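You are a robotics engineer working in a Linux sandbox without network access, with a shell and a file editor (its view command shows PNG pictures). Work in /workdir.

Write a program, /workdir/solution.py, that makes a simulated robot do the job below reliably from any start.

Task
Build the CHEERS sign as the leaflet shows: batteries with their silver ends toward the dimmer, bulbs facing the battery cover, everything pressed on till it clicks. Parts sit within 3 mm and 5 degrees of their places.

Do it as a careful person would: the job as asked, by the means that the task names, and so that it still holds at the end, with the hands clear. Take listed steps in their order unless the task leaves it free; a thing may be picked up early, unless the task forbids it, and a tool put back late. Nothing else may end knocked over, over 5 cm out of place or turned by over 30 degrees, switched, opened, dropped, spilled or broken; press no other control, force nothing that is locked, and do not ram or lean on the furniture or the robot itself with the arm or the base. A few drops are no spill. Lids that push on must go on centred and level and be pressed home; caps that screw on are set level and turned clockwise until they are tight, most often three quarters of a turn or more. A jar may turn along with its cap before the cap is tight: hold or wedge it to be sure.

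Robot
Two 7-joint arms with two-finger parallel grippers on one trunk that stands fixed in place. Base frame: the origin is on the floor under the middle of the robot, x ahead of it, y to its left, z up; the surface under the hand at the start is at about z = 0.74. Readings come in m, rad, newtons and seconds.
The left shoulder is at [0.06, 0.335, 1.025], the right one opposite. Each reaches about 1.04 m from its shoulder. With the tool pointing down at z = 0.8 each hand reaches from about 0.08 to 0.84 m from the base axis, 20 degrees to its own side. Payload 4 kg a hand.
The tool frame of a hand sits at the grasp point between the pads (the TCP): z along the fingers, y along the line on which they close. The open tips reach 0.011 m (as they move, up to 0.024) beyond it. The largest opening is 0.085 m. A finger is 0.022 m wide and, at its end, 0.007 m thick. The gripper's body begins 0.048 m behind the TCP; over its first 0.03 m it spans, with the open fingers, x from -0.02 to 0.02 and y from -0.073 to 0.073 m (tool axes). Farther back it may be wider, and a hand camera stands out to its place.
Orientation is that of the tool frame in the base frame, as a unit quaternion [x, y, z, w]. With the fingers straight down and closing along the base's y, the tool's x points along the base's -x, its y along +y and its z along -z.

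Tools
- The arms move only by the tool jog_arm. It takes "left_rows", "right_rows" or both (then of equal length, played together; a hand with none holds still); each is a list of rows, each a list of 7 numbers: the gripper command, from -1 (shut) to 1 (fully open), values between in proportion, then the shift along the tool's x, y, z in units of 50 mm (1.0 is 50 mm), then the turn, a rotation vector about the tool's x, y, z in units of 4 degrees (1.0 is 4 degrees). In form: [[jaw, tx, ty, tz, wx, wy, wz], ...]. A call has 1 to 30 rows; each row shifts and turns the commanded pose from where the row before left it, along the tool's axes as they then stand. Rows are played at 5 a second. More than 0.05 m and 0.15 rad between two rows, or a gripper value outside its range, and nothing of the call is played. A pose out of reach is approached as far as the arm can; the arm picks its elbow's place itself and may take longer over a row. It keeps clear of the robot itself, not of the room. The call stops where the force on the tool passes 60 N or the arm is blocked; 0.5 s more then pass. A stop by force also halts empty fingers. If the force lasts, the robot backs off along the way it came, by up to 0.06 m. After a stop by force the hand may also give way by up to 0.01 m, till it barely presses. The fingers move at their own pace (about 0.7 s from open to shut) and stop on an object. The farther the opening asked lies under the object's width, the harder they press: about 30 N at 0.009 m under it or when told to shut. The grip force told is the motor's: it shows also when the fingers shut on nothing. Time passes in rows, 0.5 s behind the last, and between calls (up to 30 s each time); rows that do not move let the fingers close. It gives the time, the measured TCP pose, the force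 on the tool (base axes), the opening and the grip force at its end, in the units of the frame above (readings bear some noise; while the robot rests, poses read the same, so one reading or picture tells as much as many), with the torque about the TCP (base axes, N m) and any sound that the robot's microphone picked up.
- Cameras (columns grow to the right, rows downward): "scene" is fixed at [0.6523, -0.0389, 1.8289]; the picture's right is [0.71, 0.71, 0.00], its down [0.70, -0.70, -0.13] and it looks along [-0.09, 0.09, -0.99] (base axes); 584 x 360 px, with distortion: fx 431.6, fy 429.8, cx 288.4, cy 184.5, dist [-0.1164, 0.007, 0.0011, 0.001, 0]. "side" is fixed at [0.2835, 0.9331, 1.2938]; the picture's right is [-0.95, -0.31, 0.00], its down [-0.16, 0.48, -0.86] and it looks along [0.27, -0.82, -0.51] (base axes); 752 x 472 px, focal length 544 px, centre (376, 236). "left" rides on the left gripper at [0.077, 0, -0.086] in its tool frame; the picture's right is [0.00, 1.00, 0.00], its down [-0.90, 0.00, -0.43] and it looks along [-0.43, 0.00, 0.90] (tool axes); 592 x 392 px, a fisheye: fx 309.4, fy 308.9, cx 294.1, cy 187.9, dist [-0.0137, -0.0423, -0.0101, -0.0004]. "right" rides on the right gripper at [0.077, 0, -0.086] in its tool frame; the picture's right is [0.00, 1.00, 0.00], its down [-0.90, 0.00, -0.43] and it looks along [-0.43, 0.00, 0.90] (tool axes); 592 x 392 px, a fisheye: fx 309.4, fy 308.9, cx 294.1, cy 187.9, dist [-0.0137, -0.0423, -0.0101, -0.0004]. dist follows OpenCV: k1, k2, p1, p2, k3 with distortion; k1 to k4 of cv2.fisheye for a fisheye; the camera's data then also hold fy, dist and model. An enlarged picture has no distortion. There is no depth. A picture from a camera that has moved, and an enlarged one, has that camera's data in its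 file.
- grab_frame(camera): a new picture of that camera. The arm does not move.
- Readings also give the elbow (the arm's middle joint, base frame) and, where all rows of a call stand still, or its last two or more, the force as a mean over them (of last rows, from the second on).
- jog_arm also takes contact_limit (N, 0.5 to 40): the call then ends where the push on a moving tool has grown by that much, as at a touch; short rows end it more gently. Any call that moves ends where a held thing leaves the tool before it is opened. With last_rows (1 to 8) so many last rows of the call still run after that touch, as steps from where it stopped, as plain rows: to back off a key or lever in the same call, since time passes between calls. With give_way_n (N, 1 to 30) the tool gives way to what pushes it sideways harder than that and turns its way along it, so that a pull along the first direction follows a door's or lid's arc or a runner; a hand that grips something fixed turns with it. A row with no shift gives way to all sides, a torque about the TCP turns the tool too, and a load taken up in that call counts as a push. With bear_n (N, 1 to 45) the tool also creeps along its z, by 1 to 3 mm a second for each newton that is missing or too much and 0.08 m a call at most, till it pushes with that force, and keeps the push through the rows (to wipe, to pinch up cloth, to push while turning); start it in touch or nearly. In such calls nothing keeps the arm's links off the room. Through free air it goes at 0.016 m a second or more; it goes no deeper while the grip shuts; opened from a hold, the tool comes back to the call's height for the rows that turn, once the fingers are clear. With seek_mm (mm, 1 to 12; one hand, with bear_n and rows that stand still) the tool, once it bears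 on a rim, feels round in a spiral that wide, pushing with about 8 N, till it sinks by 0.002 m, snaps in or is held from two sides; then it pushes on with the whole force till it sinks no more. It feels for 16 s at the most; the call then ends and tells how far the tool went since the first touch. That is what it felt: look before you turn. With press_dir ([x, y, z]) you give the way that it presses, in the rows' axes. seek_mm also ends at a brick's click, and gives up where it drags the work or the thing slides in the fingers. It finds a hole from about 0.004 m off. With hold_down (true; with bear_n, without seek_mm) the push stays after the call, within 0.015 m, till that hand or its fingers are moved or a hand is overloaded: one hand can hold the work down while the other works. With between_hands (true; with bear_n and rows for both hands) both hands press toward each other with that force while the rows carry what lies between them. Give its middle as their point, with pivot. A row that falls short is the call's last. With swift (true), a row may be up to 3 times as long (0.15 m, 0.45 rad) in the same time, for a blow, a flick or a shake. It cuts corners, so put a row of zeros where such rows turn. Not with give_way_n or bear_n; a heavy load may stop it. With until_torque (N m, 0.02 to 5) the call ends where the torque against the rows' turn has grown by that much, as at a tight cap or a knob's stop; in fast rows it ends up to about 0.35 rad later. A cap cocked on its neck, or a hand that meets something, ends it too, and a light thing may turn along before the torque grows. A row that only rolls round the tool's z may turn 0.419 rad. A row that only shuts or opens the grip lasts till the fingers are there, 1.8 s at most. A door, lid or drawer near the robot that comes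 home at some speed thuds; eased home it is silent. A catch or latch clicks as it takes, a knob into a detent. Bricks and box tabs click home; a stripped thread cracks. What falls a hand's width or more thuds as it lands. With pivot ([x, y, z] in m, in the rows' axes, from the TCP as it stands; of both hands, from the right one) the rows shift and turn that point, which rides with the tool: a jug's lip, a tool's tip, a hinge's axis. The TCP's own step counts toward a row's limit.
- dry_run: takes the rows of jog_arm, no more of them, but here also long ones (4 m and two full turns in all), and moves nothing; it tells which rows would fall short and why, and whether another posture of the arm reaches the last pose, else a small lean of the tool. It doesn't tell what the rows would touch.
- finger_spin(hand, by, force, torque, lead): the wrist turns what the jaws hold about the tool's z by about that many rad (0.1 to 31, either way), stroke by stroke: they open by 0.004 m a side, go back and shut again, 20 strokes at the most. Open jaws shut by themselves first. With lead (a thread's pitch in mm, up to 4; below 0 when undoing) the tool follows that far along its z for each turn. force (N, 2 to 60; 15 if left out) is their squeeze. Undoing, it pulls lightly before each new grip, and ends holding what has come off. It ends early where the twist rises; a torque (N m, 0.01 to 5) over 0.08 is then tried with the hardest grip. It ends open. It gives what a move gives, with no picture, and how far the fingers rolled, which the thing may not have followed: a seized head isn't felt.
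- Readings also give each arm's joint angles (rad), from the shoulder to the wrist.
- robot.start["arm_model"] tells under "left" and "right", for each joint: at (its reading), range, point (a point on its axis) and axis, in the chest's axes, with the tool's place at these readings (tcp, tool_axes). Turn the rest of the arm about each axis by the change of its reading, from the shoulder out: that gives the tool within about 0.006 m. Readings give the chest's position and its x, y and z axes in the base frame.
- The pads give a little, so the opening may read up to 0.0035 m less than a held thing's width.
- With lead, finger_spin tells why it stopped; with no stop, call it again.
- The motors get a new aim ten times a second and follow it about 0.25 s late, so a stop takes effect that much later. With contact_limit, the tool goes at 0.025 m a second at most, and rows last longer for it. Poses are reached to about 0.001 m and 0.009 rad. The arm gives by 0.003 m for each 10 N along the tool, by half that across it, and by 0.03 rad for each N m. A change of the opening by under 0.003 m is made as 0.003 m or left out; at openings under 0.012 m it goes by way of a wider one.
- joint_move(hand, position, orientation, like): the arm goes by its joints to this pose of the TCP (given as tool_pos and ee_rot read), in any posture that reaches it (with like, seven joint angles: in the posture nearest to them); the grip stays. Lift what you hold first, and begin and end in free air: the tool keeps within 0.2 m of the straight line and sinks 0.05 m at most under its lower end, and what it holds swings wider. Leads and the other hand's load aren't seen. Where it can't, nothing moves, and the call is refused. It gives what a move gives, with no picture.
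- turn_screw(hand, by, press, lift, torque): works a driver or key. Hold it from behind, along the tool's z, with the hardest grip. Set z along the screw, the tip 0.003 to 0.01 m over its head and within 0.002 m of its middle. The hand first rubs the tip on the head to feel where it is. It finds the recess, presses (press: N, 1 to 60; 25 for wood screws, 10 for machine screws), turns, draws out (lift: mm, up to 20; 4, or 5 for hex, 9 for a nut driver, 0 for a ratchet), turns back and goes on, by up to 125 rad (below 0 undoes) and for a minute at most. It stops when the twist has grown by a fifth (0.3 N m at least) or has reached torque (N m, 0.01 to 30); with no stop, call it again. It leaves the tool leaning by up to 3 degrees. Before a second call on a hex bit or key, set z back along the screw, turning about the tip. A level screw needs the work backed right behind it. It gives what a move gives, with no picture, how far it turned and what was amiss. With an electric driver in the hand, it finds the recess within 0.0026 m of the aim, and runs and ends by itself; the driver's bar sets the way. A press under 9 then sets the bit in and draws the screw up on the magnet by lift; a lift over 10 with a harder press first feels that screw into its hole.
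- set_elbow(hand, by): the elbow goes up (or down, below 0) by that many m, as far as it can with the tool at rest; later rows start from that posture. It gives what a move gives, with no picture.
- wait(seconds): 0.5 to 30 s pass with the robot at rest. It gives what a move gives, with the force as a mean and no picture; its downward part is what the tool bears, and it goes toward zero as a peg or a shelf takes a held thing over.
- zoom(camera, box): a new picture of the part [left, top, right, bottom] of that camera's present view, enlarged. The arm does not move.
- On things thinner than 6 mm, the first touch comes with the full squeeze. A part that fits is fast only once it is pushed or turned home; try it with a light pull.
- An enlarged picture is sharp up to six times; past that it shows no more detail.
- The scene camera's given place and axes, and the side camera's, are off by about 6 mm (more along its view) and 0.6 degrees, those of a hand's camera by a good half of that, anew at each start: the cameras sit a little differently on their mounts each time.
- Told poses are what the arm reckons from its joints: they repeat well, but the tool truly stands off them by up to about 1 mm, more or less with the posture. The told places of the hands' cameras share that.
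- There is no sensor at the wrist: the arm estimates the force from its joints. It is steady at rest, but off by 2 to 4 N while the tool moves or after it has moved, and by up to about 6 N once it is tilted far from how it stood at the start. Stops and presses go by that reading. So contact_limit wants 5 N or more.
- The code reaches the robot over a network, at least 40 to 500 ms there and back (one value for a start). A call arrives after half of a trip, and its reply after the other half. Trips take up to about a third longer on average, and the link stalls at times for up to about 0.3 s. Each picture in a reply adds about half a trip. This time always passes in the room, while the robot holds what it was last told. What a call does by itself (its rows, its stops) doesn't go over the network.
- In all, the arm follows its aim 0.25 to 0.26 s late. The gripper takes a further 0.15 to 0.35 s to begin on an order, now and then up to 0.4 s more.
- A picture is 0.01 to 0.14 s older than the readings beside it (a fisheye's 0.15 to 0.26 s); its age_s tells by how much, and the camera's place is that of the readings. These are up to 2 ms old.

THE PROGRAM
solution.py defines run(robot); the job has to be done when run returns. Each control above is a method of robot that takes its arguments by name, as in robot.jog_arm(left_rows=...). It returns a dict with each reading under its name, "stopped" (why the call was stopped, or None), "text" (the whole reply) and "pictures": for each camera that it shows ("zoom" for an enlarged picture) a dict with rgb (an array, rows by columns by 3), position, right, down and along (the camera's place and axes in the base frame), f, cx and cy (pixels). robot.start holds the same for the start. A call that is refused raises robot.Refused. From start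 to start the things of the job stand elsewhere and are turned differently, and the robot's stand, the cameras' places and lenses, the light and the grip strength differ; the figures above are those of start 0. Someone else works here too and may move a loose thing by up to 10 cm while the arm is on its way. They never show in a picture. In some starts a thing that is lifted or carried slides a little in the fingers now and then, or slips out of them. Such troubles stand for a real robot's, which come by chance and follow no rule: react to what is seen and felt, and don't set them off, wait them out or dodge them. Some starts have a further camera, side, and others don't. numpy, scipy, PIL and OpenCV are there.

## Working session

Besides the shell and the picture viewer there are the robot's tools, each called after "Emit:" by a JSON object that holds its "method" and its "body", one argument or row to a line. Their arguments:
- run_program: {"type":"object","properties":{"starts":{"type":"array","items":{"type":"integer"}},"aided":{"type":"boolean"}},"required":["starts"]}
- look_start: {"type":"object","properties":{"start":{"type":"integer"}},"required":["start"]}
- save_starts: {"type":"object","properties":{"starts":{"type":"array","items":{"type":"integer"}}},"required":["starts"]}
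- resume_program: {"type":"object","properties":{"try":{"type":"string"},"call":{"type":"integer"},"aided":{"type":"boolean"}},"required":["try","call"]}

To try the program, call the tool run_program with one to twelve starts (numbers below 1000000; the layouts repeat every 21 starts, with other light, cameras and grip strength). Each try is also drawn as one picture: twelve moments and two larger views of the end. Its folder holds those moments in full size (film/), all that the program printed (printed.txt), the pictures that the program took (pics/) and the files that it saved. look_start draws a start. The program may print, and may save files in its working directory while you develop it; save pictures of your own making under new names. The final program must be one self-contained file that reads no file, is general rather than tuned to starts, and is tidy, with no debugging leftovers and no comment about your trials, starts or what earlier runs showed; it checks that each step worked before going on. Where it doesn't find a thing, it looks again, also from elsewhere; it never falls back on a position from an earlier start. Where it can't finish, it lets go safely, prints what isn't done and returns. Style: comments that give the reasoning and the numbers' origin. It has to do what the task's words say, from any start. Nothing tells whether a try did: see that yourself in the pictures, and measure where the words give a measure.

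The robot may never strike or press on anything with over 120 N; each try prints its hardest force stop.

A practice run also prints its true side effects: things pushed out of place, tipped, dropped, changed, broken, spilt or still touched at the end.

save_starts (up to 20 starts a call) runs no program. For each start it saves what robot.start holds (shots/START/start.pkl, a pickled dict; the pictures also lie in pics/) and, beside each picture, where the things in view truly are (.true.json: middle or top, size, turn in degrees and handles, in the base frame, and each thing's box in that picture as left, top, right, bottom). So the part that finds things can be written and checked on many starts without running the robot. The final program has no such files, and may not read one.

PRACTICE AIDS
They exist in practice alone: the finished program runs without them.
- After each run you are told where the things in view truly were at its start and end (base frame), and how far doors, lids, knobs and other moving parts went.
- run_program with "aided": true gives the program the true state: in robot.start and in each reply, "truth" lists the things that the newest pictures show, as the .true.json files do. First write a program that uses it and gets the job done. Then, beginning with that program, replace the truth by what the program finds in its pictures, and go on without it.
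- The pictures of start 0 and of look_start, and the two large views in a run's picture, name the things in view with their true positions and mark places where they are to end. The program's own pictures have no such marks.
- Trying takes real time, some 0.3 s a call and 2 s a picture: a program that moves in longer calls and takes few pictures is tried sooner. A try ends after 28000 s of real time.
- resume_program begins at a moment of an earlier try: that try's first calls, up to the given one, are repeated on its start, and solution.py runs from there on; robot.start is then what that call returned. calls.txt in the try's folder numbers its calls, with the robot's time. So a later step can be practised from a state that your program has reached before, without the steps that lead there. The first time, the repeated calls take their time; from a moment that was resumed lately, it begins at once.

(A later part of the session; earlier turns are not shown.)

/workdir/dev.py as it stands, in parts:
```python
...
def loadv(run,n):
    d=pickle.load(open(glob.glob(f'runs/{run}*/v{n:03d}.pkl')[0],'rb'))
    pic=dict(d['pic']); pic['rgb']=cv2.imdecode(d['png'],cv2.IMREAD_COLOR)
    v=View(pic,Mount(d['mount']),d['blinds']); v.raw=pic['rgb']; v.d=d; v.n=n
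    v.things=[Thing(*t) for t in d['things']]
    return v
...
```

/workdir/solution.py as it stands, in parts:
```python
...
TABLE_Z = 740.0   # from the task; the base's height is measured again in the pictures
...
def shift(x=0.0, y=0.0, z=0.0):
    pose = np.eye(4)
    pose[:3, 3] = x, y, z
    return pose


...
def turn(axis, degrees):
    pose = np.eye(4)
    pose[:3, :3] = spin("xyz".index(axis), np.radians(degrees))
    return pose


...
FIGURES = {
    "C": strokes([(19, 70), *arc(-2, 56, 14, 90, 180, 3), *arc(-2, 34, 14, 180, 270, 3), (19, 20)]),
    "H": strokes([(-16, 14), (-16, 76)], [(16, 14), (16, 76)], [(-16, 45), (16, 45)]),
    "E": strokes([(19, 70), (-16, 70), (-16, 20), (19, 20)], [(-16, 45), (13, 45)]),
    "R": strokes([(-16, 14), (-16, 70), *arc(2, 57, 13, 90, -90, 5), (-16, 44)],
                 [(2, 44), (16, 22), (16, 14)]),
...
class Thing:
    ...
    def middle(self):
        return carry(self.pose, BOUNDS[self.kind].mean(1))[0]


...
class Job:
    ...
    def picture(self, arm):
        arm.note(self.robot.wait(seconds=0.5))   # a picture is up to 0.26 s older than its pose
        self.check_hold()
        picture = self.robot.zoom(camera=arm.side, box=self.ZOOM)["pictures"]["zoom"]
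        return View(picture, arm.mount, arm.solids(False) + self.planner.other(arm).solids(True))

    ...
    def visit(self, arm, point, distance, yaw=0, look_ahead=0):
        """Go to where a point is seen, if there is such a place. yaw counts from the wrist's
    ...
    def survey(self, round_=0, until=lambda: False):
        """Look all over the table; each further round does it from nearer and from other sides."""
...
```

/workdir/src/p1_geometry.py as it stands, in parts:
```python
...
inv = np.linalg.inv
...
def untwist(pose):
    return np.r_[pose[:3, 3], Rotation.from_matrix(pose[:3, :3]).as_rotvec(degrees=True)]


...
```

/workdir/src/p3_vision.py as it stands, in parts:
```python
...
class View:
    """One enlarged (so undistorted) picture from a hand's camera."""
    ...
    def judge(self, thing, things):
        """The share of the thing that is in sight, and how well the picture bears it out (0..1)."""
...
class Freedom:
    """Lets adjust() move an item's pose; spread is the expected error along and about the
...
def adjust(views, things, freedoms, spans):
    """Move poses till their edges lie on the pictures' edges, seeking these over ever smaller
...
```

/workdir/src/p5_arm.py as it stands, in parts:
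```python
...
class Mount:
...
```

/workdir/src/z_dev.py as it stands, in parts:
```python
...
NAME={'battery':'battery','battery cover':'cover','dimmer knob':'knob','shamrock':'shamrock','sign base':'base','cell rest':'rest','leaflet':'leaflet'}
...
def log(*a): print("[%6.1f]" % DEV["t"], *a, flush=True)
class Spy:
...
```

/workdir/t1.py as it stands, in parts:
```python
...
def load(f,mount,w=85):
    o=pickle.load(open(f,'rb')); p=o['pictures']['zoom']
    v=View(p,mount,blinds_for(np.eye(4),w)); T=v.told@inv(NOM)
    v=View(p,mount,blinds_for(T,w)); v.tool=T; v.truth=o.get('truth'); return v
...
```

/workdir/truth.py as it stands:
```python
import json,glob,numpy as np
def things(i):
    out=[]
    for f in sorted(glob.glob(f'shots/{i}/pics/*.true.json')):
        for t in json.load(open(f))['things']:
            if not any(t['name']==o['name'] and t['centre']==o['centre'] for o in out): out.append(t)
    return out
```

View /workdir/v/a.png

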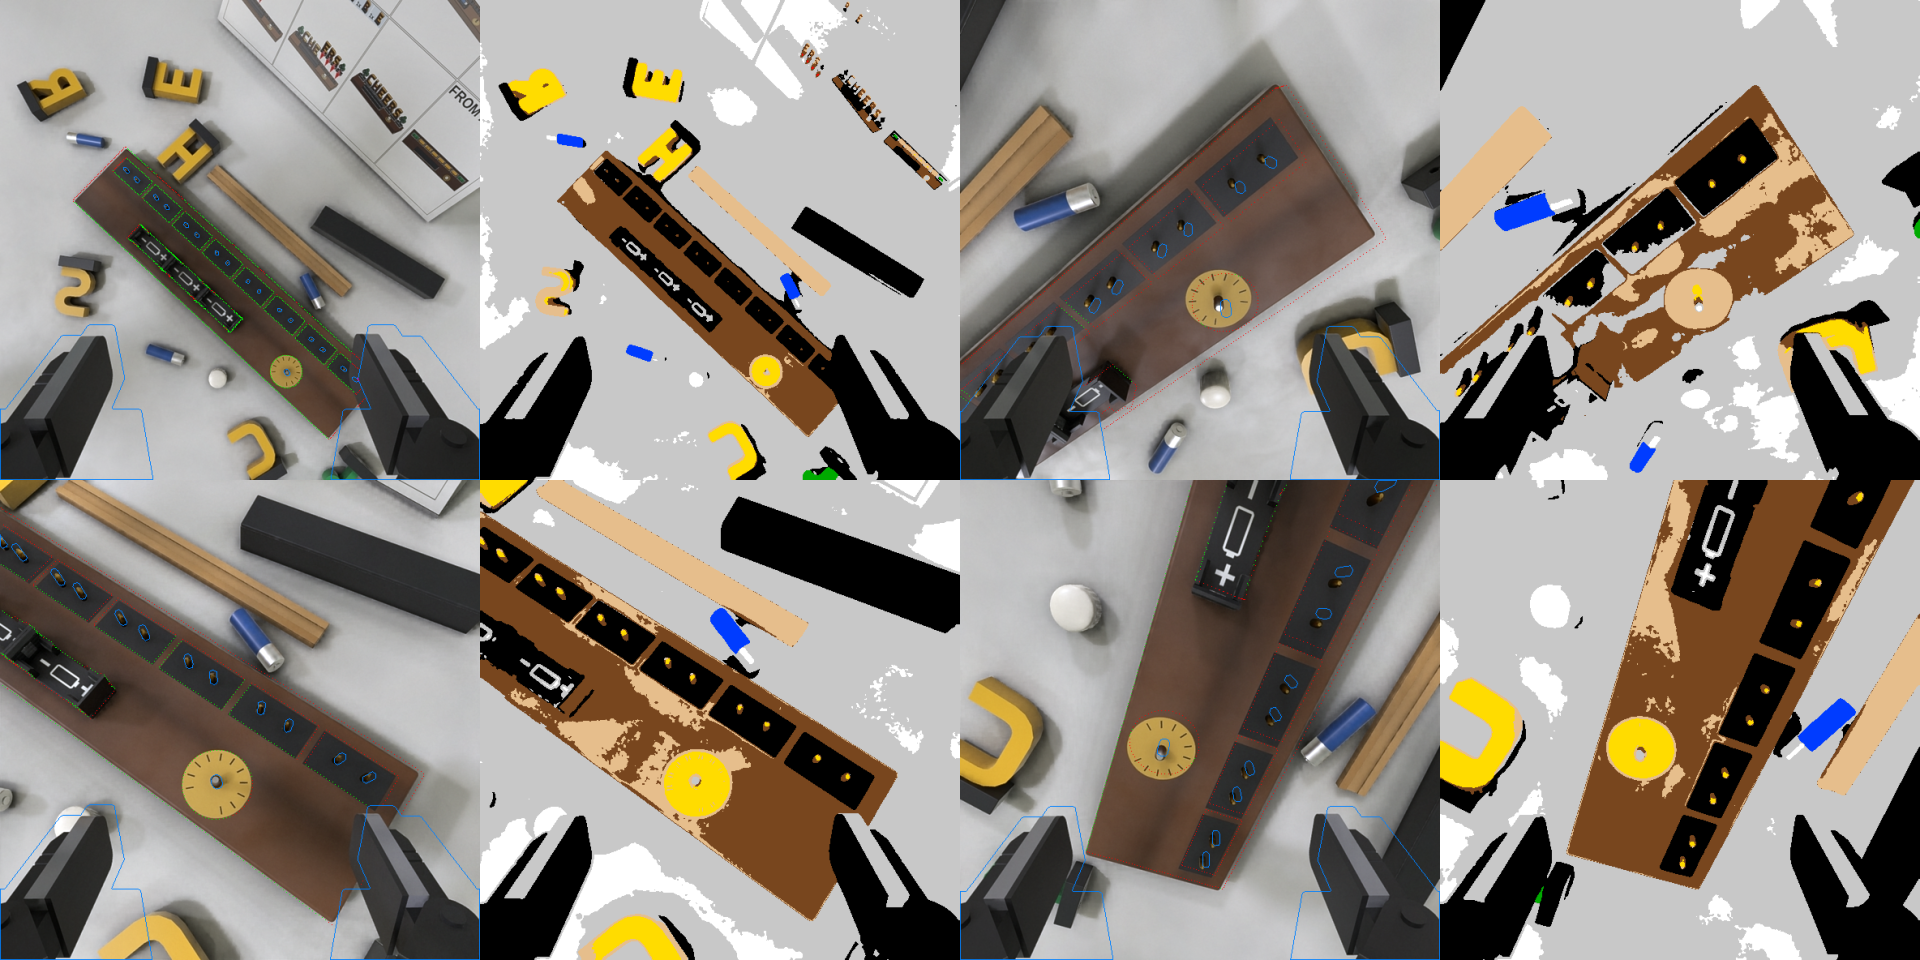

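```bash
cd /workdir && cat t1.py | head -30; ls shots/1 shots/1/pics; cat shots/1/pics/000_left.json; python - <<'EOF'
import pickle
d=pickle.load(open('/workdir/runs/007_start0/v002.pkl','rb'))
print(d['truth'][:2] if isinstance(d['truth'],list) else d['truth'])
EOF
```

```text
from dev import *
import truth
NOM=shift(77,0,-86); NOM[:3,:3]=np.c_[[0,1,0],[-.903,0,-.43],[-.43,0,.903]]
def load(f,mount,w=85):
    o=pickle.load(open(f,'rb')); p=o['pictures']['zoom']
    v=View(p,mount,blinds_for(np.eye(4),w)); T=v.told@inv(NOM)
    v=View(p,mount,blinds_for(T,w)); v.tool=T; v.truth=o.get('truth'); return v
if __name__=='__main__':
    things=[tthing(t) for t in truth.things(0)]
    base=next(t for t in things if t.kind=='base')
    m=Thing('mount',np.eye(4))
    vs=[load(f'runs/004_start0/base{i:02d}.pkl',m) for i in range(16)]
    for sel in([0,3,6,9],[1,5,10,14],[2,7,12,15],range(16)):
        m.pose=np.eye(4); base.pose=shift(558,153,740)@turn('z',-89); t=time.time()
        r=adjust([vs[i] for i in sel],things,[Freedom(base,shift(*base.middle),(10,10,2,0,0,3)),Freedom(m,np.eye(4),(4,4,6,.4,.4,.4))],(10,6,3,1.5,1))
        print(r,untwist(m.pose),untwist(base.pose),time.time()-t)
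    np.save('cal0_left2.npy',m.pose)
    ims=[]; m2=Thing('m',np.eye(4))
    for n in 'HERSBCKN':
        v=[load(f,m if n in 'HERSB' else m2) for f in sorted(glob.glob(f'runs/005_start0/{n}?.pkl'))]
        c=v[0].ground(np.array([296,296]),750); th=min((t for t in things if t.kind=={'B':'battery','K':'shamrock','N':'knob'}.get(n,n)),key=lambda t:norm(t.middle-c))
        p0=th.pose.copy()
        v=v if n in 'HERSB' else v[-1:]
        r=adjust(v,things,[Freedom(th,shift(*th.middle),(5,5,5,3,3,5) if n!='B' else (5,5,5,0,0,5))],(8,5,3,1.5,1))
        print(n,r,th.middle-Thing(th.kind,p0).middle,untwist(th.pose@inv(p0))[3:],[np.round(x.judge(th,things),2) for x in v])
        ims+=[overlay(v[-1],things)]
    ims+=[overlay(vs[5],things)]
    cv2.imwrite('v/m.png',np.vstack([np.hstack(ims[i:i+3]) for i in range(0,9,3)]))
shots/1:
pics
start.pkl

shots/1/pics:
000_left.json
000_left.png
000_left.true.json
000_right.json
000_right.png
000_right.true.json
000_scene.json
000_scene.png
000_scene.true.json
000_side.json
000_side.png
000_side.true.json
{"position": [0.4509, 0.1206, 1.0908], "right": [-0.0017, 1.0, -0.0004], "down": [0.9035, 0.0017, 0.4285], "along": [0.4285, 0.0004, -0.9035], "f": 309.4, "cx": 294.1, "cy": 187.9, "fy": 308.9, "dist": [-0.0137, -0.0423, -0.0101, -0.0004], "model": "fisheye", "age_s": 0.165}[{'name': 'battery', 'centre': [0.633, 0.06, 0.747], 'size': [0.05, 0.014, 0.014], 'yaw': -111.0, 'tilt': 0, 'foot_top_z': [0.74, 0.754]}, {'name': 'battery', 'centre': [0.577, 0.435, 0.747], 'size': [0.05, 0.014, 0.014], 'yaw': 123.0, 'tilt': 0, 'foot_top_z': [0.74, 0.754]}]
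```

```bash
cd /workdir && cat > src/z_collect.py <<'EOF'

def tthing(t):
    n=NAME.get(t['name']) or t['name'][0].upper()
    T=shift(*np.array(t['centre'])*1000)@turn('z',t['yaw'])
    if n=='leaflet': return Thing(n,shift(t['centre'][0]*1000,t['centre'][1]*1000,740)@turn('z',t['yaw'])@shift(y=-96))
    if n in FIGURES and t['tilt']>45: T=T@turn('x',t['tilt'])
    if n=='battery': T=T@turn('y',90)
    else: T=T@shift(z=-t['size'][2]*500)
    if n=='base': T[2,3]=740
    return Thing(n,T)
def run(robot):
    robot=Spy(robot); job=Job(robot); tb=job.table
    tb.things=[tthing(t) for t in robot.start['truth']]
    tb.base=base=next(t for t in tb.things if t.kind=='base')
    for arm in reversed(job.arms):
        job.visit(arm,(580,150,TABLE_Z),480,look_ahead=-5); job.picture(arm)
        point = base.middle + (0, np.clip(arm.shoulder[1] - base.middle[1], -130, 130), 0)
        for yaw, look_ahead in ((-75, 25), (0, -15), (75, 25)):
            log(job.visit(arm, point, 210, yaw, look_ahead)); job.picture(arm)
    for side in (-50, 50):
        log(job.visit(arm, base.middle + (190, side, 0), 430, look_ahead=-35)); job.picture(arm)
    job.look=job.picture
    job.survey()
    log('END')
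EOF
cat src/p[0-9]_*.py src/z_dev.py src/z_collect.py > solution.py
```

```text
(no output)
```

Emit:
{"method": "run_program", "body": {
  "starts": [1,2,3,4,5,6,7,8,9,10,11,12],
  "aided": true
}}

```text
start 1: the program ran to its end; ended at 127 s after 54 calls; force stops 0; side effects: none; picture: runs/008_start1/film.png
truly, at the start (base frame, m): battery middle [0.74, 0.235, 0.747], turned 94.0 degrees; battery middle [0.775, -0.142, 0.747], turned -82.0 degrees; battery middle [0.786, 0.355, 0.747], turned 135.0 degrees; battery cover middle [0.778, 0.092, 0.751], turned -76.0 degrees; dimmer knob middle [0.443, 0.051, 0.749], turned 35.0 degrees; shamrock middle [0.762, -0.047, 0.751], turned 102.0 degrees; c letter middle [0.671, -0.148, 0.751], turned -178.0 degrees; h letter middle [0.492, 0.553, 0.751], turned -47.0 degrees; e letter middle [0.732, 0.463, 0.751], turned 12.0 degrees; e letter middle [0.477, -0.262, 0.751], turned 4.0 degrees; r letter middle [0.672, 0.353, 0.751], turned 154.0 degrees; s letter middle [0.525, 0.42, 0.751], turned -164.0 degrees; shamrock middle [0.426, -0.379, 0.751], turned 109.0 degrees; sign base middle [0.555, 0.1, 0.762], turned -90.0 degrees; cell rest middle [0.665, 0.1, 0.743], turned -90.0 degrees; leaflet middle [0.941, 0.105, 0.873], turned -91.0 degrees
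truly, at the end (base frame, m): battery middle [0.74, 0.235, 0.747], turned 94.0 degrees; battery middle [0.775, -0.142, 0.747], turned -82.0 degrees; battery middle [0.786, 0.355, 0.747], turned 135.0 degrees; battery cover middle [0.778, 0.092, 0.751], turned -76.0 degrees; dimmer knob middle [0.443, 0.051, 0.749], turned 35.0 degrees; shamrock middle [0.762, -0.047, 0.751], turned 102.0 degrees; c letter middle [0.671, -0.148, 0.751], turned -178.0 degrees; h letter middle [0.492, 0.553, 0.751], turned -47.0 degrees; e letter middle [0.732, 0.463, 0.751], turned 12.0 degrees; e letter middle [0.477, -0.262, 0.751], turned 4.0 degrees; r letter middle [0.672, 0.353, 0.751], turned 154.0 degrees; s letter middle [0.525, 0.42, 0.751], turned -164.0 degrees; shamrock middle [0.426, -0.379, 0.751], turned 109.0 degrees; sign base middle [0.555, 0.1, 0.762], turned -90.0 degrees
[  22.3] True
[  32.5] True
[  46.2] True
[  60.2] True
[  67.9] True
[  79.0] True
[  92.2] True
[  95.0] True
[ 126.7] END

start 2: the program ran to its end; ended at 134 s after 54 calls; force stops 0; side effects: none; picture: runs/008_start2/film.png
truly, at the start (base frame, m): battery middle [0.711, 0.333, 0.747], turned 42.0 degrees; battery middle [0.708, 0.415, 0.747], turned 161.0 degrees; battery middle [0.394, 0.076, 0.747], turned -98.0 degrees; battery cover middle [0.73, 0.15, 0.751], turned -90.0 degrees; dimmer knob middle [0.801, 0.139, 0.749], turned -45.0 degrees; shamrock middle [0.572, -0.276, 0.751], turned -95.0 degrees; c letter middle [0.642, -0.132, 0.751], turned 129.0 degrees; h letter middle [0.481, 0.491, 0.751], turned 21.0 degrees; e letter middle [0.438, 0.371, 0.751], turned 164.0 degrees; e letter middle [0.423, 0.15, 0.751], turned -93.0 degrees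; r letter middle [0.627, 0.489, 0.751], turned 37.0 degrees; s letter middle [0.451, 0.25, 0.751], turned -161.0 degrees; shamrock middle [0.485, -0.158, 0.751], turned -123.0 degrees; sign base middle [0.555, 0.15, 0.762], turned -90.0 degrees; cell rest middle [0.665, 0.15, 0.743], turned -90.0 degrees
truly, at the end (base frame, m): battery middle [0.711, 0.333, 0.747], turned 42.0 degrees; battery middle [0.708, 0.415, 0.747], turned 161.0 degrees; battery middle [0.394, 0.076, 0.747], turned -98.0 degrees; battery cover middle [0.73, 0.15, 0.751], turned -90.0 degrees; dimmer knob middle [0.801, 0.139, 0.749], turned -45.0 degrees; shamrock middle [0.572, -0.276, 0.751], turned -95.0 degrees; c letter middle [0.642, -0.132, 0.751], turned 129.0 degrees; h letter middle [0.481, 0.491, 0.751], turned 21.0 degrees; e letter middle [0.438, 0.371, 0.751], turned 164.0 degrees; e letter middle [0.423, 0.15, 0.751], turned -93.0 degrees; r letter middle [0.627, 0.489, 0.751], turned 37.0 degrees; s letter middle [0.451, 0.25, 0.751], turned -161.0 degrees; shamrock middle [0.485, -0.158, 0.751], turned -123.0 degrees; sign base middle [0.555, 0.15, 0.762], turned -90.0 degrees
[  23.0] True
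[  33.6] True
[  47.5] True
[  62.2] True
[  70.2] True
[  81.6] True
[  95.1] True
[  98.9] True
[ 133.1] END

start 3: the program ran to its end; ended at 127 s after 54 calls; force stops 0; side effects: none; picture: runs/008_start3/film.png
truly, at the start (base frame, m): battery middle [0.754, 0.099, 0.747], turned 150.0 degrees; battery middle [0.774, -0.092, 0.747], turned -31.0 degrees; battery middle [0.45, 0.087, 0.747], turned 97.0 degrees; battery cover middle [0.757, 0.263, 0.751], turned 92.0 degrees; dimmer knob middle [0.62, -0.172, 0.749], turned -170.0 degrees; shamrock middle [0.42, -0.026, 0.751], turned -28.0 degrees; c letter middle [0.705, -0.173, 0.751], turned 132.0 degrees; h letter middle [0.456, 0.429, 0.751], turned -85.0 degrees; e letter middle [0.447, 0.156, 0.751], turned 157.0 degrees; e letter middle [0.758, -0.015, 0.751], turned 78.0 degrees; r letter middle [0.671, 0.306, 0.751], turned 84.0 degrees; s letter middle [0.581, 0.364, 0.751], turned 9.0 degrees; shamrock middle [0.451, -0.189, 0.751], turned 99.0 degrees; sign base middle [0.555, 0.1, 0.762], turned -90.0 degrees; cell rest middle [0.665, 0.1, 0.743], turned -90.0 degrees
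truly, at the end (base frame, m): battery middle [0.754, 0.099, 0.747], turned 150.0 degrees; battery middle [0.774, -0.092, 0.747], turned -31.0 degrees; battery middle [0.45, 0.087, 0.747], turned 97.0 degrees; battery cover middle [0.757, 0.263, 0.751], turned 92.0 degrees; dimmer knob middle [0.62, -0.172, 0.749], turned -170.0 degrees; shamrock middle [0.42, -0.026, 0.751], turned -28.0 degrees; c letter middle [0.705, -0.173, 0.751], turned 132.0 degrees; h letter middle [0.456, 0.429, 0.751], turned -85.0 degrees; e letter middle [0.447, 0.156, 0.751], turned 157.0 degrees; e letter middle [0.758, -0.015, 0.751], turned 78.0 degrees; r letter middle [0.671, 0.306, 0.751], turned 84.0 degrees; s letter middle [0.581, 0.364, 0.751], turned 9.0 degrees; shamrock middle [0.451, -0.189, 0.751], turned 99.0 degrees; sign base middle [0.555, 0.1, 0.762], turned -90.0 degrees
[  22.8] True
[  32.9] True
[  46.4] True
[  61.6] True
[  69.1] True
[  80.1] True
[  93.2] True
[  95.9] True
[ 126.5] END

start 4: the program ran to its end; ended at 124 s after 55 calls; force stops 0; side effects: none; picture: runs/008_start4/film.png
truly, at the start (base frame, m): battery middle [0.639, 0.419, 0.747], turned 103.0 degrees; battery middle [0.678, 0.197, 0.747], turned 145.0 degrees; battery middle [0.507, 0.105, 0.747], turned 145.0 degrees; battery cover middle [0.805, 0.216, 0.751], turned -108.0 degrees; dimmer knob middle [0.443, 0.0, 0.749], turned -170.0 degrees; shamrock middle [0.667, -0.269, 0.751], turned 34.0 degrees; c letter middle [0.524, -0.114, 0.751], turned -163.0 degrees; h letter middle [0.805, 0.466, 0.751], turned -59.0 degrees; e letter middle [0.669, 0.526, 0.751], turned 2.0 degrees; e letter middle [0.748, -0.162, 0.751], turned 55.0 degrees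; r letter middle [0.518, 0.443, 0.751], turned 176.0 degrees; s letter middle [0.763, 0.372, 0.751], turned -78.0 degrees; shamrock middle [0.724, -0.068, 0.751], turned 1.0 degrees; sign base middle [0.605, 0.15, 0.762], turned -90.0 degrees; cell rest middle [0.724, 0.159, 0.743], turned -93.0 degrees
truly, at the end (base frame, m): battery middle [0.639, 0.419, 0.747], turned 103.0 degrees; battery middle [0.678, 0.197, 0.747], turned 145.0 degrees; battery middle [0.507, 0.105, 0.747], turned 145.0 degrees; battery cover middle [0.805, 0.216, 0.751], turned -108.0 degrees; dimmer knob middle [0.443, 0.0, 0.749], turned -170.0 degrees; shamrock middle [0.667, -0.269, 0.751], turned 34.0 degrees; c letter middle [0.524, -0.114, 0.751], turned -163.0 degrees; h letter middle [0.805, 0.466, 0.751], turned -59.0 degrees; e letter middle [0.669, 0.526, 0.751], turned 2.0 degrees; e letter middle [0.748, -0.162, 0.751], turned 55.0 degrees; r letter middle [0.518, 0.443, 0.751], turned 176.0 degrees; s letter middle [0.763, 0.372, 0.751], turned -78.0 degrees; shamrock middle [0.724, -0.068, 0.751], turned 1.0 degrees; sign base middle [0.605, 0.15, 0.762], turned -90.0 degrees
[  22.9] True
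[  32.4] True
[  45.0] True
[  58.7] True
[  66.9] True
[  80.2] True
[  91.1] True
[  94.5] True
[ 123.8] END

start 5: the program crashed; ended at 0 s after 0 calls; force stops 0; side effects: none; picture: runs/008_start5/film.png
truly, at the start (base frame, m): battery middle [0.756, 0.255, 0.747], turned -1.0 degrees; battery middle [0.75, 0.18, 0.754], turned 4.0 degrees; battery middle [0.752, 0.342, 0.747], turned -23.0 degrees; battery cover middle [0.824, 0.102, 0.751], turned -89.0 degrees; dimmer knob middle [0.813, 0.332, 0.749], turned -68.0 degrees; shamrock middle [0.704, -0.217, 0.751], turned 0.0 degrees; c letter middle [0.708, -0.31, 0.751], turned 100.0 degrees; h letter middle [0.83, 0.404, 0.751], turned 91.0 degrees; e letter middle [0.496, 0.166, 0.751], turned 1.0 degrees; e letter middle [0.49, 0.053, 0.751], turned 71.0 degrees; r letter middle [0.624, 0.399, 0.751], turned -105.0 degrees; s letter middle [0.759, 0.512, 0.751], turned 42.0 degrees; shamrock middle [0.462, -0.263, 0.751], turned 26.0 degrees
truly, at the end (base frame, m): battery middle [0.756, 0.255, 0.747], turned -1.0 degrees; battery middle [0.75, 0.18, 0.754], turned 4.0 degrees; battery middle [0.752, 0.342, 0.747], turned -23.0 degrees; battery cover middle [0.824, 0.102, 0.751], turned -89.0 degrees; dimmer knob middle [0.813, 0.332, 0.749], turned -68.0 degrees; shamrock middle [0.704, -0.217, 0.751], turned 0.0 degrees; c letter middle [0.708, -0.31, 0.751], turned 100.0 degrees; h letter middle [0.83, 0.404, 0.751], turned 91.0 degrees; e letter middle [0.496, 0.166, 0.751], turned 1.0 degrees; e letter middle [0.49, 0.053, 0.751], turned 71.0 degrees; r letter middle [0.624, 0.399, 0.751], turned -105.0 degrees; s letter middle [0.759, 0.512, 0.751], turned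 42.0 degrees; shamrock middle [0.462, -0.263, 0.751], turned 26.0 degrees
Traceback (most recent call last):
  File "solution.py", line 1626, in run
    tb.base=base=next(t for t in tb.things if t.kind=='base')
                 ~~~~^^^^^^^^^^^^^^^^^^^^^^^^^^^^^^^^^^^^^^^^
StopIteration

start 6: the program ran to its end; ended at 145 s after 54 calls; force stops 0; side effects: none; picture: runs/008_start6/film.png
truly, at the start (base frame, m): battery middle [0.649, 0.38, 0.747], turned 151.0 degrees; battery middle [0.595, -0.133, 0.747], turned -168.0 degrees; battery middle [0.71, -0.252, 0.747], turned -153.0 degrees; battery cover middle [0.743, 0.151, 0.751], turned -113.0 degrees; dimmer knob middle [0.703, -0.158, 0.749], turned 120.0 degrees; shamrock middle [0.622, -0.335, 0.751], turned -70.0 degrees; c letter middle [0.441, -0.122, 0.751], turned -56.0 degrees; h letter middle [0.57, 0.603, 0.751], turned 150.0 degrees; e letter middle [0.756, 0.458, 0.751], turned 151.0 degrees; e letter middle [0.644, -0.037, 0.751], turned -87.0 degrees; r letter middle [0.484, 0.475, 0.751], turned 62.0 degrees; s letter middle [0.748, 0.336, 0.751], turned 121.0 degrees; shamrock middle [0.45, 0.179, 0.751], turned 55.0 degrees; sign base middle [0.555, 0.15, 0.762], turned -90.0 degrees; cell rest middle [0.665, 0.15, 0.743], turned -90.0 degrees
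truly, at the end (base frame, m): battery middle [0.649, 0.38, 0.747], turned 151.0 degrees; battery middle [0.595, -0.133, 0.747], turned -168.0 degrees; battery middle [0.71, -0.252, 0.747], turned -153.0 degrees; battery cover middle [0.743, 0.151, 0.751], turned -113.0 degrees; dimmer knob middle [0.703, -0.158, 0.749], turned 120.0 degrees; shamrock middle [0.622, -0.335, 0.751], turned -70.0 degrees; c letter middle [0.441, -0.122, 0.751], turned -56.0 degrees; h letter middle [0.57, 0.603, 0.751], turned 150.0 degrees; e letter middle [0.756, 0.458, 0.751], turned 151.0 degrees; e letter middle [0.644, -0.037, 0.751], turned -87.0 degrees; r letter middle [0.484, 0.475, 0.751], turned 62.0 degrees; s letter middle [0.748, 0.336, 0.751], turned 121.0 degrees; shamrock middle [0.45, 0.179, 0.751], turned 55.0 degrees; sign base middle [0.555, 0.15, 0.762], turned -90.0 degrees
[  23.5] True
[  34.8] True
[  49.6] True
[  65.7] True
[  74.4] True
[  86.6] True
[ 100.9] True
[ 104.9] True
[ 144.0] END

start 7: the program ran to its end; ended at 134 s after 57 calls; force stops 0; side effects: none; picture: runs/008_start7/film.png
truly, at the start (base frame, m): battery middle [0.783, 0.286, 0.747], turned -38.0 degrees; battery middle [0.478, -0.106, 0.747], turned 14.0 degrees; battery middle [0.7, 0.123, 0.754], turned 6.0 degrees; battery cover middle [0.812, 0.071, 0.751], turned 62.0 degrees; dimmer knob middle [0.698, -0.057, 0.749], turned -46.0 degrees; shamrock middle [0.388, -0.13, 0.751], turned -56.0 degrees; c letter middle [0.473, -0.347, 0.751], turned -108.0 degrees; h letter middle [0.616, 0.583, 0.751], turned 34.0 degrees; e letter middle [0.416, 0.383, 0.751], turned -127.0 degrees; e letter middle [0.775, -0.183, 0.751], turned 36.0 degrees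; r letter middle [0.742, 0.413, 0.751], turned -98.0 degrees; s letter middle [0.711, 0.529, 0.751], turned -179.0 degrees; shamrock middle [0.457, 0.046, 0.751], turned -115.0 degrees; sign base middle [0.605, 0.1, 0.762], turned -90.0 degrees; cell rest middle [0.709, 0.128, 0.743], turned -96.0 degrees
truly, at the end (base frame, m): battery middle [0.783, 0.286, 0.747], turned -38.0 degrees; battery middle [0.478, -0.106, 0.747], turned 14.0 degrees; battery middle [0.7, 0.123, 0.754], turned 6.0 degrees; battery cover middle [0.812, 0.071, 0.751], turned 62.0 degrees; dimmer knob middle [0.698, -0.057, 0.749], turned -46.0 degrees; shamrock middle [0.388, -0.13, 0.751], turned -56.0 degrees; c letter middle [0.473, -0.347, 0.751], turned -108.0 degrees; h letter middle [0.616, 0.583, 0.751], turned 34.0 degrees; e letter middle [0.416, 0.383, 0.751], turned -127.0 degrees; e letter middle [0.775, -0.183, 0.751], turned 36.0 degrees; r letter middle [0.742, 0.413, 0.751], turned -98.0 degrees; s letter middle [0.711, 0.529, 0.751], turned -179.0 degrees; shamrock middle [0.457, 0.046, 0.751], turned -115.0 degrees; sign base middle [0.605, 0.1, 0.762], turned -90.0 degrees
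[  23.1] True
[  33.3] True
[  46.9] True
[  61.7] True
[  75.4] True
[  86.0] True
[  97.3] True
[ 100.2] True
[ 133.4] END

start 8: the program ran to its end; ended at 140 s after 54 calls; force stops 0; side effects: none; picture: runs/008_start8/film.png
truly, at the start (base frame, m): battery middle [0.426, 0.234, 0.747], turned -179.0 degrees; battery middle [0.685, 0.288, 0.754], turned -153.0 degrees; battery middle [0.448, 0.093, 0.747], turned 73.0 degrees; battery cover middle [0.762, 0.291, 0.751], turned -103.0 degrees; dimmer knob middle [0.402, 0.272, 0.749], turned -165.0 degrees; shamrock middle [0.753, 0.034, 0.751], turned 114.0 degrees; c letter middle [0.565, -0.062, 0.751], turned -151.0 degrees; h letter middle [0.504, 0.572, 0.751], turned 86.0 degrees; e letter middle [0.664, 0.584, 0.751], turned -69.0 degrees; e letter middle [0.67, -0.231, 0.751], turned 62.0 degrees; r letter middle [0.68, 0.435, 0.751], turned -104.0 degrees; s letter middle [0.726, 0.684, 0.751], turned 96.0 degrees; shamrock middle [0.715, -0.081, 0.751], turned -41.0 degrees; sign base middle [0.555, 0.25, 0.762], turned -90.0 degrees; cell rest middle [0.678, 0.181, 0.743], turned -91.0 degrees
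truly, at the end (base frame, m): battery middle [0.426, 0.234, 0.747], turned -179.0 degrees; battery middle [0.685, 0.288, 0.754], turned -153.0 degrees; battery middle [0.448, 0.093, 0.747], turned 73.0 degrees; battery cover middle [0.762, 0.291, 0.751], turned -103.0 degrees; dimmer knob middle [0.402, 0.272, 0.749], turned -165.0 degrees; shamrock middle [0.753, 0.034, 0.751], turned 114.0 degrees; c letter middle [0.565, -0.062, 0.751], turned -151.0 degrees; h letter middle [0.504, 0.572, 0.751], turned 86.0 degrees; e letter middle [0.664, 0.584, 0.751], turned -69.0 degrees; e letter middle [0.67, -0.231, 0.751], turned 62.0 degrees; r letter middle [0.68, 0.435, 0.751], turned -104.0 degrees; s letter middle [0.726, 0.684, 0.751], turned 96.0 degrees; shamrock middle [0.715, -0.081, 0.751], turned -41.0 degrees; sign base middle [0.555, 0.25, 0.762], turned -90.0 degrees; cell rest middle [0.678, 0.181, 0.743], turned -91.0 degrees
[  23.7] True
[  34.3] True
[  48.0] True
[  63.8] True
[  72.2] True
[  84.3] True
[  98.3] True
[ 102.0] True
[ 138.8] END

start 9: the program ran to its end; ended at 128 s after 54 calls; force stops 0; side effects: none; picture: runs/008_start9/film.png
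truly, at the start (base frame, m): battery middle [0.822, 0.226, 0.747], turned -98.0 degrees; battery middle [0.397, 0.083, 0.747], turned -164.0 degrees; battery middle [0.781, 0.383, 0.747], turned -85.0 degrees; battery cover middle [0.73, 0.286, 0.751], turned -86.0 degrees; dimmer knob middle [0.645, 0.055, 0.749], turned -45.0 degrees; shamrock middle [0.646, -0.147, 0.751], turned 109.0 degrees; c letter middle [0.369, 0.015, 0.751], turned -92.0 degrees; h letter middle [0.77, 0.529, 0.751], turned -73.0 degrees; e letter middle [0.478, 0.598, 0.751], turned 45.0 degrees; e letter middle [0.525, -0.088, 0.751], turned 4.0 degrees; r letter middle [0.41, 0.405, 0.751], turned 78.0 degrees; s letter middle [0.564, 0.716, 0.751], turned -15.0 degrees; shamrock middle [0.672, -0.019, 0.751], turned -26.0 degrees; sign base middle [0.555, 0.25, 0.762], turned -90.0 degrees; cell rest middle [0.665, 0.25, 0.743], turned -90.0 degrees
truly, at the end (base frame, m): battery middle [0.822, 0.226, 0.747], turned -98.0 degrees; battery middle [0.397, 0.083, 0.747], turned -164.0 degrees; battery middle [0.781, 0.383, 0.747], turned -85.0 degrees; battery cover middle [0.73, 0.286, 0.751], turned -86.0 degrees; dimmer knob middle [0.645, 0.055, 0.749], turned -45.0 degrees; shamrock middle [0.646, -0.147, 0.751], turned 109.0 degrees; c letter middle [0.369, 0.015, 0.751], turned -92.0 degrees; h letter middle [0.77, 0.529, 0.751], turned -73.0 degrees; e letter middle [0.478, 0.598, 0.751], turned 45.0 degrees; e letter middle [0.525, -0.088, 0.751], turned 4.0 degrees; r letter middle [0.41, 0.405, 0.751], turned 78.0 degrees; s letter middle [0.564, 0.716, 0.751], turned -15.0 degrees; shamrock middle [0.672, -0.019, 0.751], turned -26.0 degrees; sign base middle [0.555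, 0.25, 0.762], turned -90.0 degrees; cell rest middle [0.665, 0.25, 0.743], turned -90.0 degrees
[  22.3] True
[  32.0] True
[  44.9] True
[  59.3] True
[  67.2] True
[  78.6] True
[  92.1] True
[  95.1] True
[ 127.7] END

start 10: the program ran to its end; ended at 151 s after 56 calls; force stops 0; side effects: none; picture: runs/008_start10/film.png
truly, at the start (base frame, m): battery middle [0.456, 0.063, 0.747], turned -1.0 degrees; battery middle [0.777, 0.304, 0.747], turned 66.0 degrees; battery middle [0.722, -0.222, 0.747], turned 151.0 degrees; battery cover middle [0.8, 0.056, 0.751], turned 77.0 degrees; dimmer knob middle [0.735, -0.075, 0.749], turned 61.0 degrees; shamrock middle [0.55, -0.325, 0.751], turned 177.0 degrees; c letter middle [0.4, -0.288, 0.751], turned -44.0 degrees; h letter middle [0.464, 0.166, 0.751], turned -111.0 degrees; e letter middle [0.601, 0.625, 0.751], turned 125.0 degrees; e letter middle [0.466, -0.186, 0.751], turned -79.0 degrees; r letter middle [0.415, 0.258, 0.751], turned 6.0 degrees; s letter middle [0.73, 0.449, 0.751], turned 125.0 degrees; shamrock middle [0.483, -0.061, 0.751], turned -69.0 degrees; sign base middle [0.605, 0.15, 0.762], turned -90.0 degrees; cell rest middle [0.715, 0.15, 0.743], turned -90.0 degrees
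truly, at the end (base frame, m): battery middle [0.456, 0.063, 0.747], turned -1.0 degrees; battery middle [0.777, 0.304, 0.747], turned 66.0 degrees; battery middle [0.722, -0.222, 0.747], turned 151.0 degrees; battery cover middle [0.8, 0.056, 0.751], turned 77.0 degrees; dimmer knob middle [0.735, -0.075, 0.749], turned 61.0 degrees; shamrock middle [0.55, -0.325, 0.751], turned 177.0 degrees; c letter middle [0.4, -0.288, 0.751], turned -44.0 degrees; h letter middle [0.464, 0.166, 0.751], turned -111.0 degrees; e letter middle [0.601, 0.625, 0.751], turned 125.0 degrees; e letter middle [0.466, -0.186, 0.751], turned -79.0 degrees; r letter middle [0.415, 0.258, 0.751], turned 6.0 degrees; s letter middle [0.73, 0.449, 0.751], turned 125.0 degrees; shamrock middle [0.483, -0.061, 0.751], turned -69.0 degrees; sign base middle [0.605, 0.15, 0.762], turned -90.0 degrees
[  25.1] True
[  36.5] True
[  51.1] True
[  69.3] True
[  78.9] True
[  93.7] True
[ 106.2] True
[ 110.9] True
[ 149.7] END

start 11: the program ran to its end; ended at 120 s after 54 calls; force stops 0; side effects: none; picture: runs/008_start11/film.png
truly, at the start (base frame, m): battery middle [0.341, 0.388, 0.747], turned 15.0 degrees; battery middle [0.712, -0.067, 0.747], turned -127.0 degrees; battery middle [0.419, 0.303, 0.747], turned -176.0 degrees; battery cover middle [0.724, 0.28, 0.751], turned -86.0 degrees; dimmer knob middle [0.325, 0.007, 0.749], turned 103.0 degrees; shamrock middle [0.499, -0.15, 0.751], turned 7.0 degrees; c letter middle [0.638, -0.228, 0.751], turned 160.0 degrees; h letter middle [0.604, 0.614, 0.751], turned -24.0 degrees; e letter middle [0.496, 0.585, 0.751], turned -5.0 degrees; e letter middle [0.594, -0.017, 0.751], turned -118.0 degrees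; r letter middle [0.708, 0.431, 0.751], turned -6.0 degrees; s letter middle [0.462, 0.453, 0.751], turned -38.0 degrees; shamrock middle [0.844, -0.012, 0.751], turned -103.0 degrees; sign base middle [0.555, 0.25, 0.762], turned -90.0 degrees; cell rest middle [0.665, 0.25, 0.743], turned -90.0 degrees; leaflet middle [0.9, 0.264, 0.873], turned -81.0 degrees
truly, at the end (base frame, m): battery middle [0.341, 0.388, 0.747], turned 15.0 degrees; battery middle [0.712, -0.067, 0.747], turned -127.0 degrees; battery middle [0.419, 0.303, 0.747], turned -176.0 degrees; battery cover middle [0.724, 0.28, 0.751], turned -86.0 degrees; dimmer knob middle [0.325, 0.007, 0.749], turned 103.0 degrees; shamrock middle [0.499, -0.15, 0.751], turned 7.0 degrees; c letter middle [0.638, -0.228, 0.751], turned 160.0 degrees; h letter middle [0.604, 0.614, 0.751], turned -24.0 degrees; e letter middle [0.496, 0.585, 0.751], turned -5.0 degrees; e letter middle [0.594, -0.017, 0.751], turned -118.0 degrees; r letter middle [0.708, 0.431, 0.751], turned -6.0 degrees; s letter middle [0.462, 0.453, 0.751], turned -38.0 degrees; shamrock middle [0.844, -0.012, 0.751], turned -103.0 degrees; sign base middle [0.555, 0.25, 0.762], turned -90.0 degrees; cell rest middle [0.665, 0.25, 0.743], turned -90.0 degrees
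[  22.0] True
[  31.0] True
[  43.2] True
[  56.7] True
[  64.0] True
[  75.0] True
[  87.9] True
[  90.5] True
[ 119.6] END

start 12: the program ran to its end; ended at 126 s after 57 calls; force stops 0; side effects: none; picture: runs/008_start12/film.png
truly, at the start (base frame, m): battery middle [0.573, 0.397, 0.747], turned 9.0 degrees; battery middle [0.656, -0.179, 0.747], turned 33.0 degrees; battery middle [0.477, 0.143, 0.747], turned 113.0 degrees; battery cover middle [0.768, 0.166, 0.751], turned -86.0 degrees; dimmer knob middle [0.698, -0.243, 0.749], turned -80.0 degrees; shamrock middle [0.534, -0.286, 0.751], turned -174.0 degrees; c letter middle [0.798, -0.315, 0.751], turned 168.0 degrees; h letter middle [0.643, 0.552, 0.751], turned 87.0 degrees; e letter middle [0.486, 0.513, 0.751], turned -84.0 degrees; e letter middle [0.745, -0.131, 0.751], turned 101.0 degrees; r letter middle [0.723, 0.391, 0.751], turned -16.0 degrees; s letter middle [0.479, 0.382, 0.751], turned 56.0 degrees; shamrock middle [0.429, 0.043, 0.751], turned 102.0 degrees; sign base middle [0.605, 0.1, 0.762], turned -90.0 degrees; cell rest middle [0.715, 0.1, 0.743], turned -90.0 degrees
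truly, at the end (base frame, m): battery middle [0.573, 0.397, 0.747], turned 9.0 degrees; battery middle [0.656, -0.179, 0.747], turned 33.0 degrees; battery middle [0.477, 0.143, 0.747], turned 113.0 degrees; battery cover middle [0.768, 0.166, 0.751], turned -86.0 degrees; dimmer knob middle [0.698, -0.243, 0.749], turned -80.0 degrees; shamrock middle [0.534, -0.286, 0.751], turned -174.0 degrees; c letter middle [0.798, -0.315, 0.751], turned 168.0 degrees; h letter middle [0.643, 0.552, 0.751], turned 87.0 degrees; e letter middle [0.486, 0.513, 0.751], turned -84.0 degrees; e letter middle [0.745, -0.131, 0.751], turned 101.0 degrees; r letter middle [0.723, 0.391, 0.751], turned -16.0 degrees; s letter middle [0.479, 0.382, 0.751], turned 56.0 degrees; shamrock middle [0.429, 0.043, 0.751], turned 102.0 degrees; sign base middle [0.605, 0.1, 0.762], turned -90.0 degrees
[  22.4] True
[  32.1] True
[  45.2] True
[  59.1] True
[  72.3] True
[  82.2] True
[  93.0] True
[  95.5] True
[ 125.6] END
```

```bash
cd /workdir && cat > t5.py <<'EOF'
from dev import *
import truth
ST=[1,2,3,4,6,7,8,9,10,11,12]
out={}
for s in ST:
    vs=[loadv(f'008_start{s}/../008_start{s}/.',n) if 0 else None for n in []]
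    import os
    def lv(n):
        d=pickle.load(open(f'runs/008_start{s}/v{n:03d}.pkl','rb'))
        pic=dict(d['pic']); pic['rgb']=cv2.imdecode(d['png'],cv2.IMREAD_COLOR)
        v=View(pic,mounts[d['side']],d['blinds']); v.raw=pic['rgb']; v.d=d; return v
    mounts={'left':Mount(np.eye(4)),'right':Mount(np.eye(4))}
    N=len(glob.glob(f'runs/008_start{s}/v*.pkl'))
    vs=[lv(n) for n in range(1,N+1)]
    things=[Thing(*t) for t in vs[0].d['things']]
    base=next(t for t in things if t.kind=='base'); b0=base.pose.copy()
    res=[]
    for side,sl in (('right',vs[:4]),('left',vs[4:8])):
        base.pose=b0.copy()
        r=adjust(sl,things,[Freedom(base, shift(*base.middle), (10, 10, 0, 0, 0, 3)),Freedom(mounts[side], np.eye(4), (4, 4, 6, 0.4, 0.4, 0.4))],(12, 8, 5, 3, 1.5, 1))
        print(s,N,side,'%.2f'%r,untwist(mounts[side].pose),'base',untwist(inv(b0)@base.pose)[[0,1,5]],np.array([v.judge(base,things)[1] for v in sl]))
    out[s]={k:m.pose for k,m in mounts.items()}
pickle.dump(out,open('mounts008.pkl','wb'))
EOF
export OMP_NUM_THREADS=1; time python t5.py
```

```text
1 16 right 0.51 [ 1.34  3.23  4.65 -0.02  0.1  -0.18] base [-0.39  0.24 -0.02] [0.91 0.62 0.82 0.88]
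1 16 left 0.55 [-3.    1.49 -9.05  0.3   0.06 -0.08] base [ 1.58 -2.57  0.03] [0.81 0.82 0.85 0.8 ]
2 16 right 0.52 [  0.22  -1.4  -14.46  -0.01  -0.09   0.29] base [ 0.12  0.14 -0.14] [0.88 0.55 0.83 0.9 ]
2 16 left 0.55 [-3.96  0.28 -3.72 -0.07 -0.1  -0.16] base [1.15 0.38 0.12] [0.83 0.82 0.83 0.8 ]
3 16 right 0.53 [ 2.11  2.18 -0.93  0.03  0.36  0.06] base [-0.41 -0.6   0.12] [0.9  0.61 0.79 0.86]
3 16 left 0.52 [ 0.14  0.88  0.59  0.11  0.15 -0.4 ] base [0.13 2.42 0.47] [0.86 0.82 0.87 0.81]
4 16 right 0.54 [ 1.77  0.69  2.65  0.22 -0.16 -0.01] base [-0.74 -0.07  0.1 ] [0.88 0.53 0.86 0.91]
4 16 left 0.61 [-2.76  1.58 -5.58 -0.27 -0.11 -0.41] base [-0.57  0.96  0.46] [0.85 0.81 0.91 0.77]
6 16 right 0.51 [ 1.27 -1.62  5.94 -0.03  0.54  0.06] base [-0.59  1.33 -0.11] [0.9  0.61 0.78 0.88]
6 16 left 0.54 [-0.81  0.2   1.59  0.43  0.03 -0.12] base [ 0.33 -1.39  0.07] [0.86 0.83 0.87 0.8 ]
7 16 right 0.52 [-2.11 -1.2  -2.1  -0.08 -0.14 -0.05] base [ 0.19  0.68 -0.16] [0.9  0.55 0.83 0.89]
7 16 left 0.56 [-0.6  -0.09 -0.39 -0.12  0.31 -0.11] base [-1.08 -0.76  0.  ] [0.87 0.83 0.94 0.81]
8 16 right 0.52 [ 2.61 -1.15 -9.57  0.16  0.01  0.21] base [ 0.82 -0.11  0.04] [0.86 0.56 0.84 0.91]
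8 16 left 0.50 [-0.14 -3.15 -7.97 -0.29  0.22 -0.23] base [-1.17  1.34  0.14] [0.74 0.79 0.8  0.78]
9 16 right 0.55 [-0.62  1.37 -4.37  0.16  0.02  0.39] base [ 0.94  0.78 -0.23] [0.85 0.59 0.86 0.91]
9 16 left 0.56 [ 1.88 -1.38  6.41 -0.06 -0.22  0.19] base [-0.74 -0.65 -0.01] [0.78 0.79 0.84 0.78]
10 16 right 0.53 [-0.88  0.52 -0.6  -0.06 -0.34 -0.31] base [ 0.17  0.91 -0.23] [0.88 0.55 0.79 0.87]
10 16 left 0.54 [-2.09  1.3  -3.41  0.12  0.17 -0.68] base [0.59 1.04 0.2 ] [0.84 0.82 0.93 0.78]
11 16 right 0.53 [ 1.27  1.2  -3.27  0.15 -0.02  0.28] base [ 0.05  0.63 -0.4 ] [0.85 0.6  0.86 0.89]
11 16 left 0.64 [1.67 0.76 2.63 0.44 0.41 0.05] base [0.85 0.98 0.29] [0.73 0.75 0.81 0.77]
12 16 right 0.52 [-2.29 -0.66 -3.07  0.02 -0.08  0.09] base [-0.29  1.96 -0.16] [0.9  0.55 0.83 0.88]
12 16 left 0.59 [-0.48  1.25  4.53 -0.06  0.08 -0.35] base [-1.43  0.04  0.04] [0.86 0.81 0.94 0.79]
real	0m12.178s
user	0m11.826s
sys	0m0.340s
```

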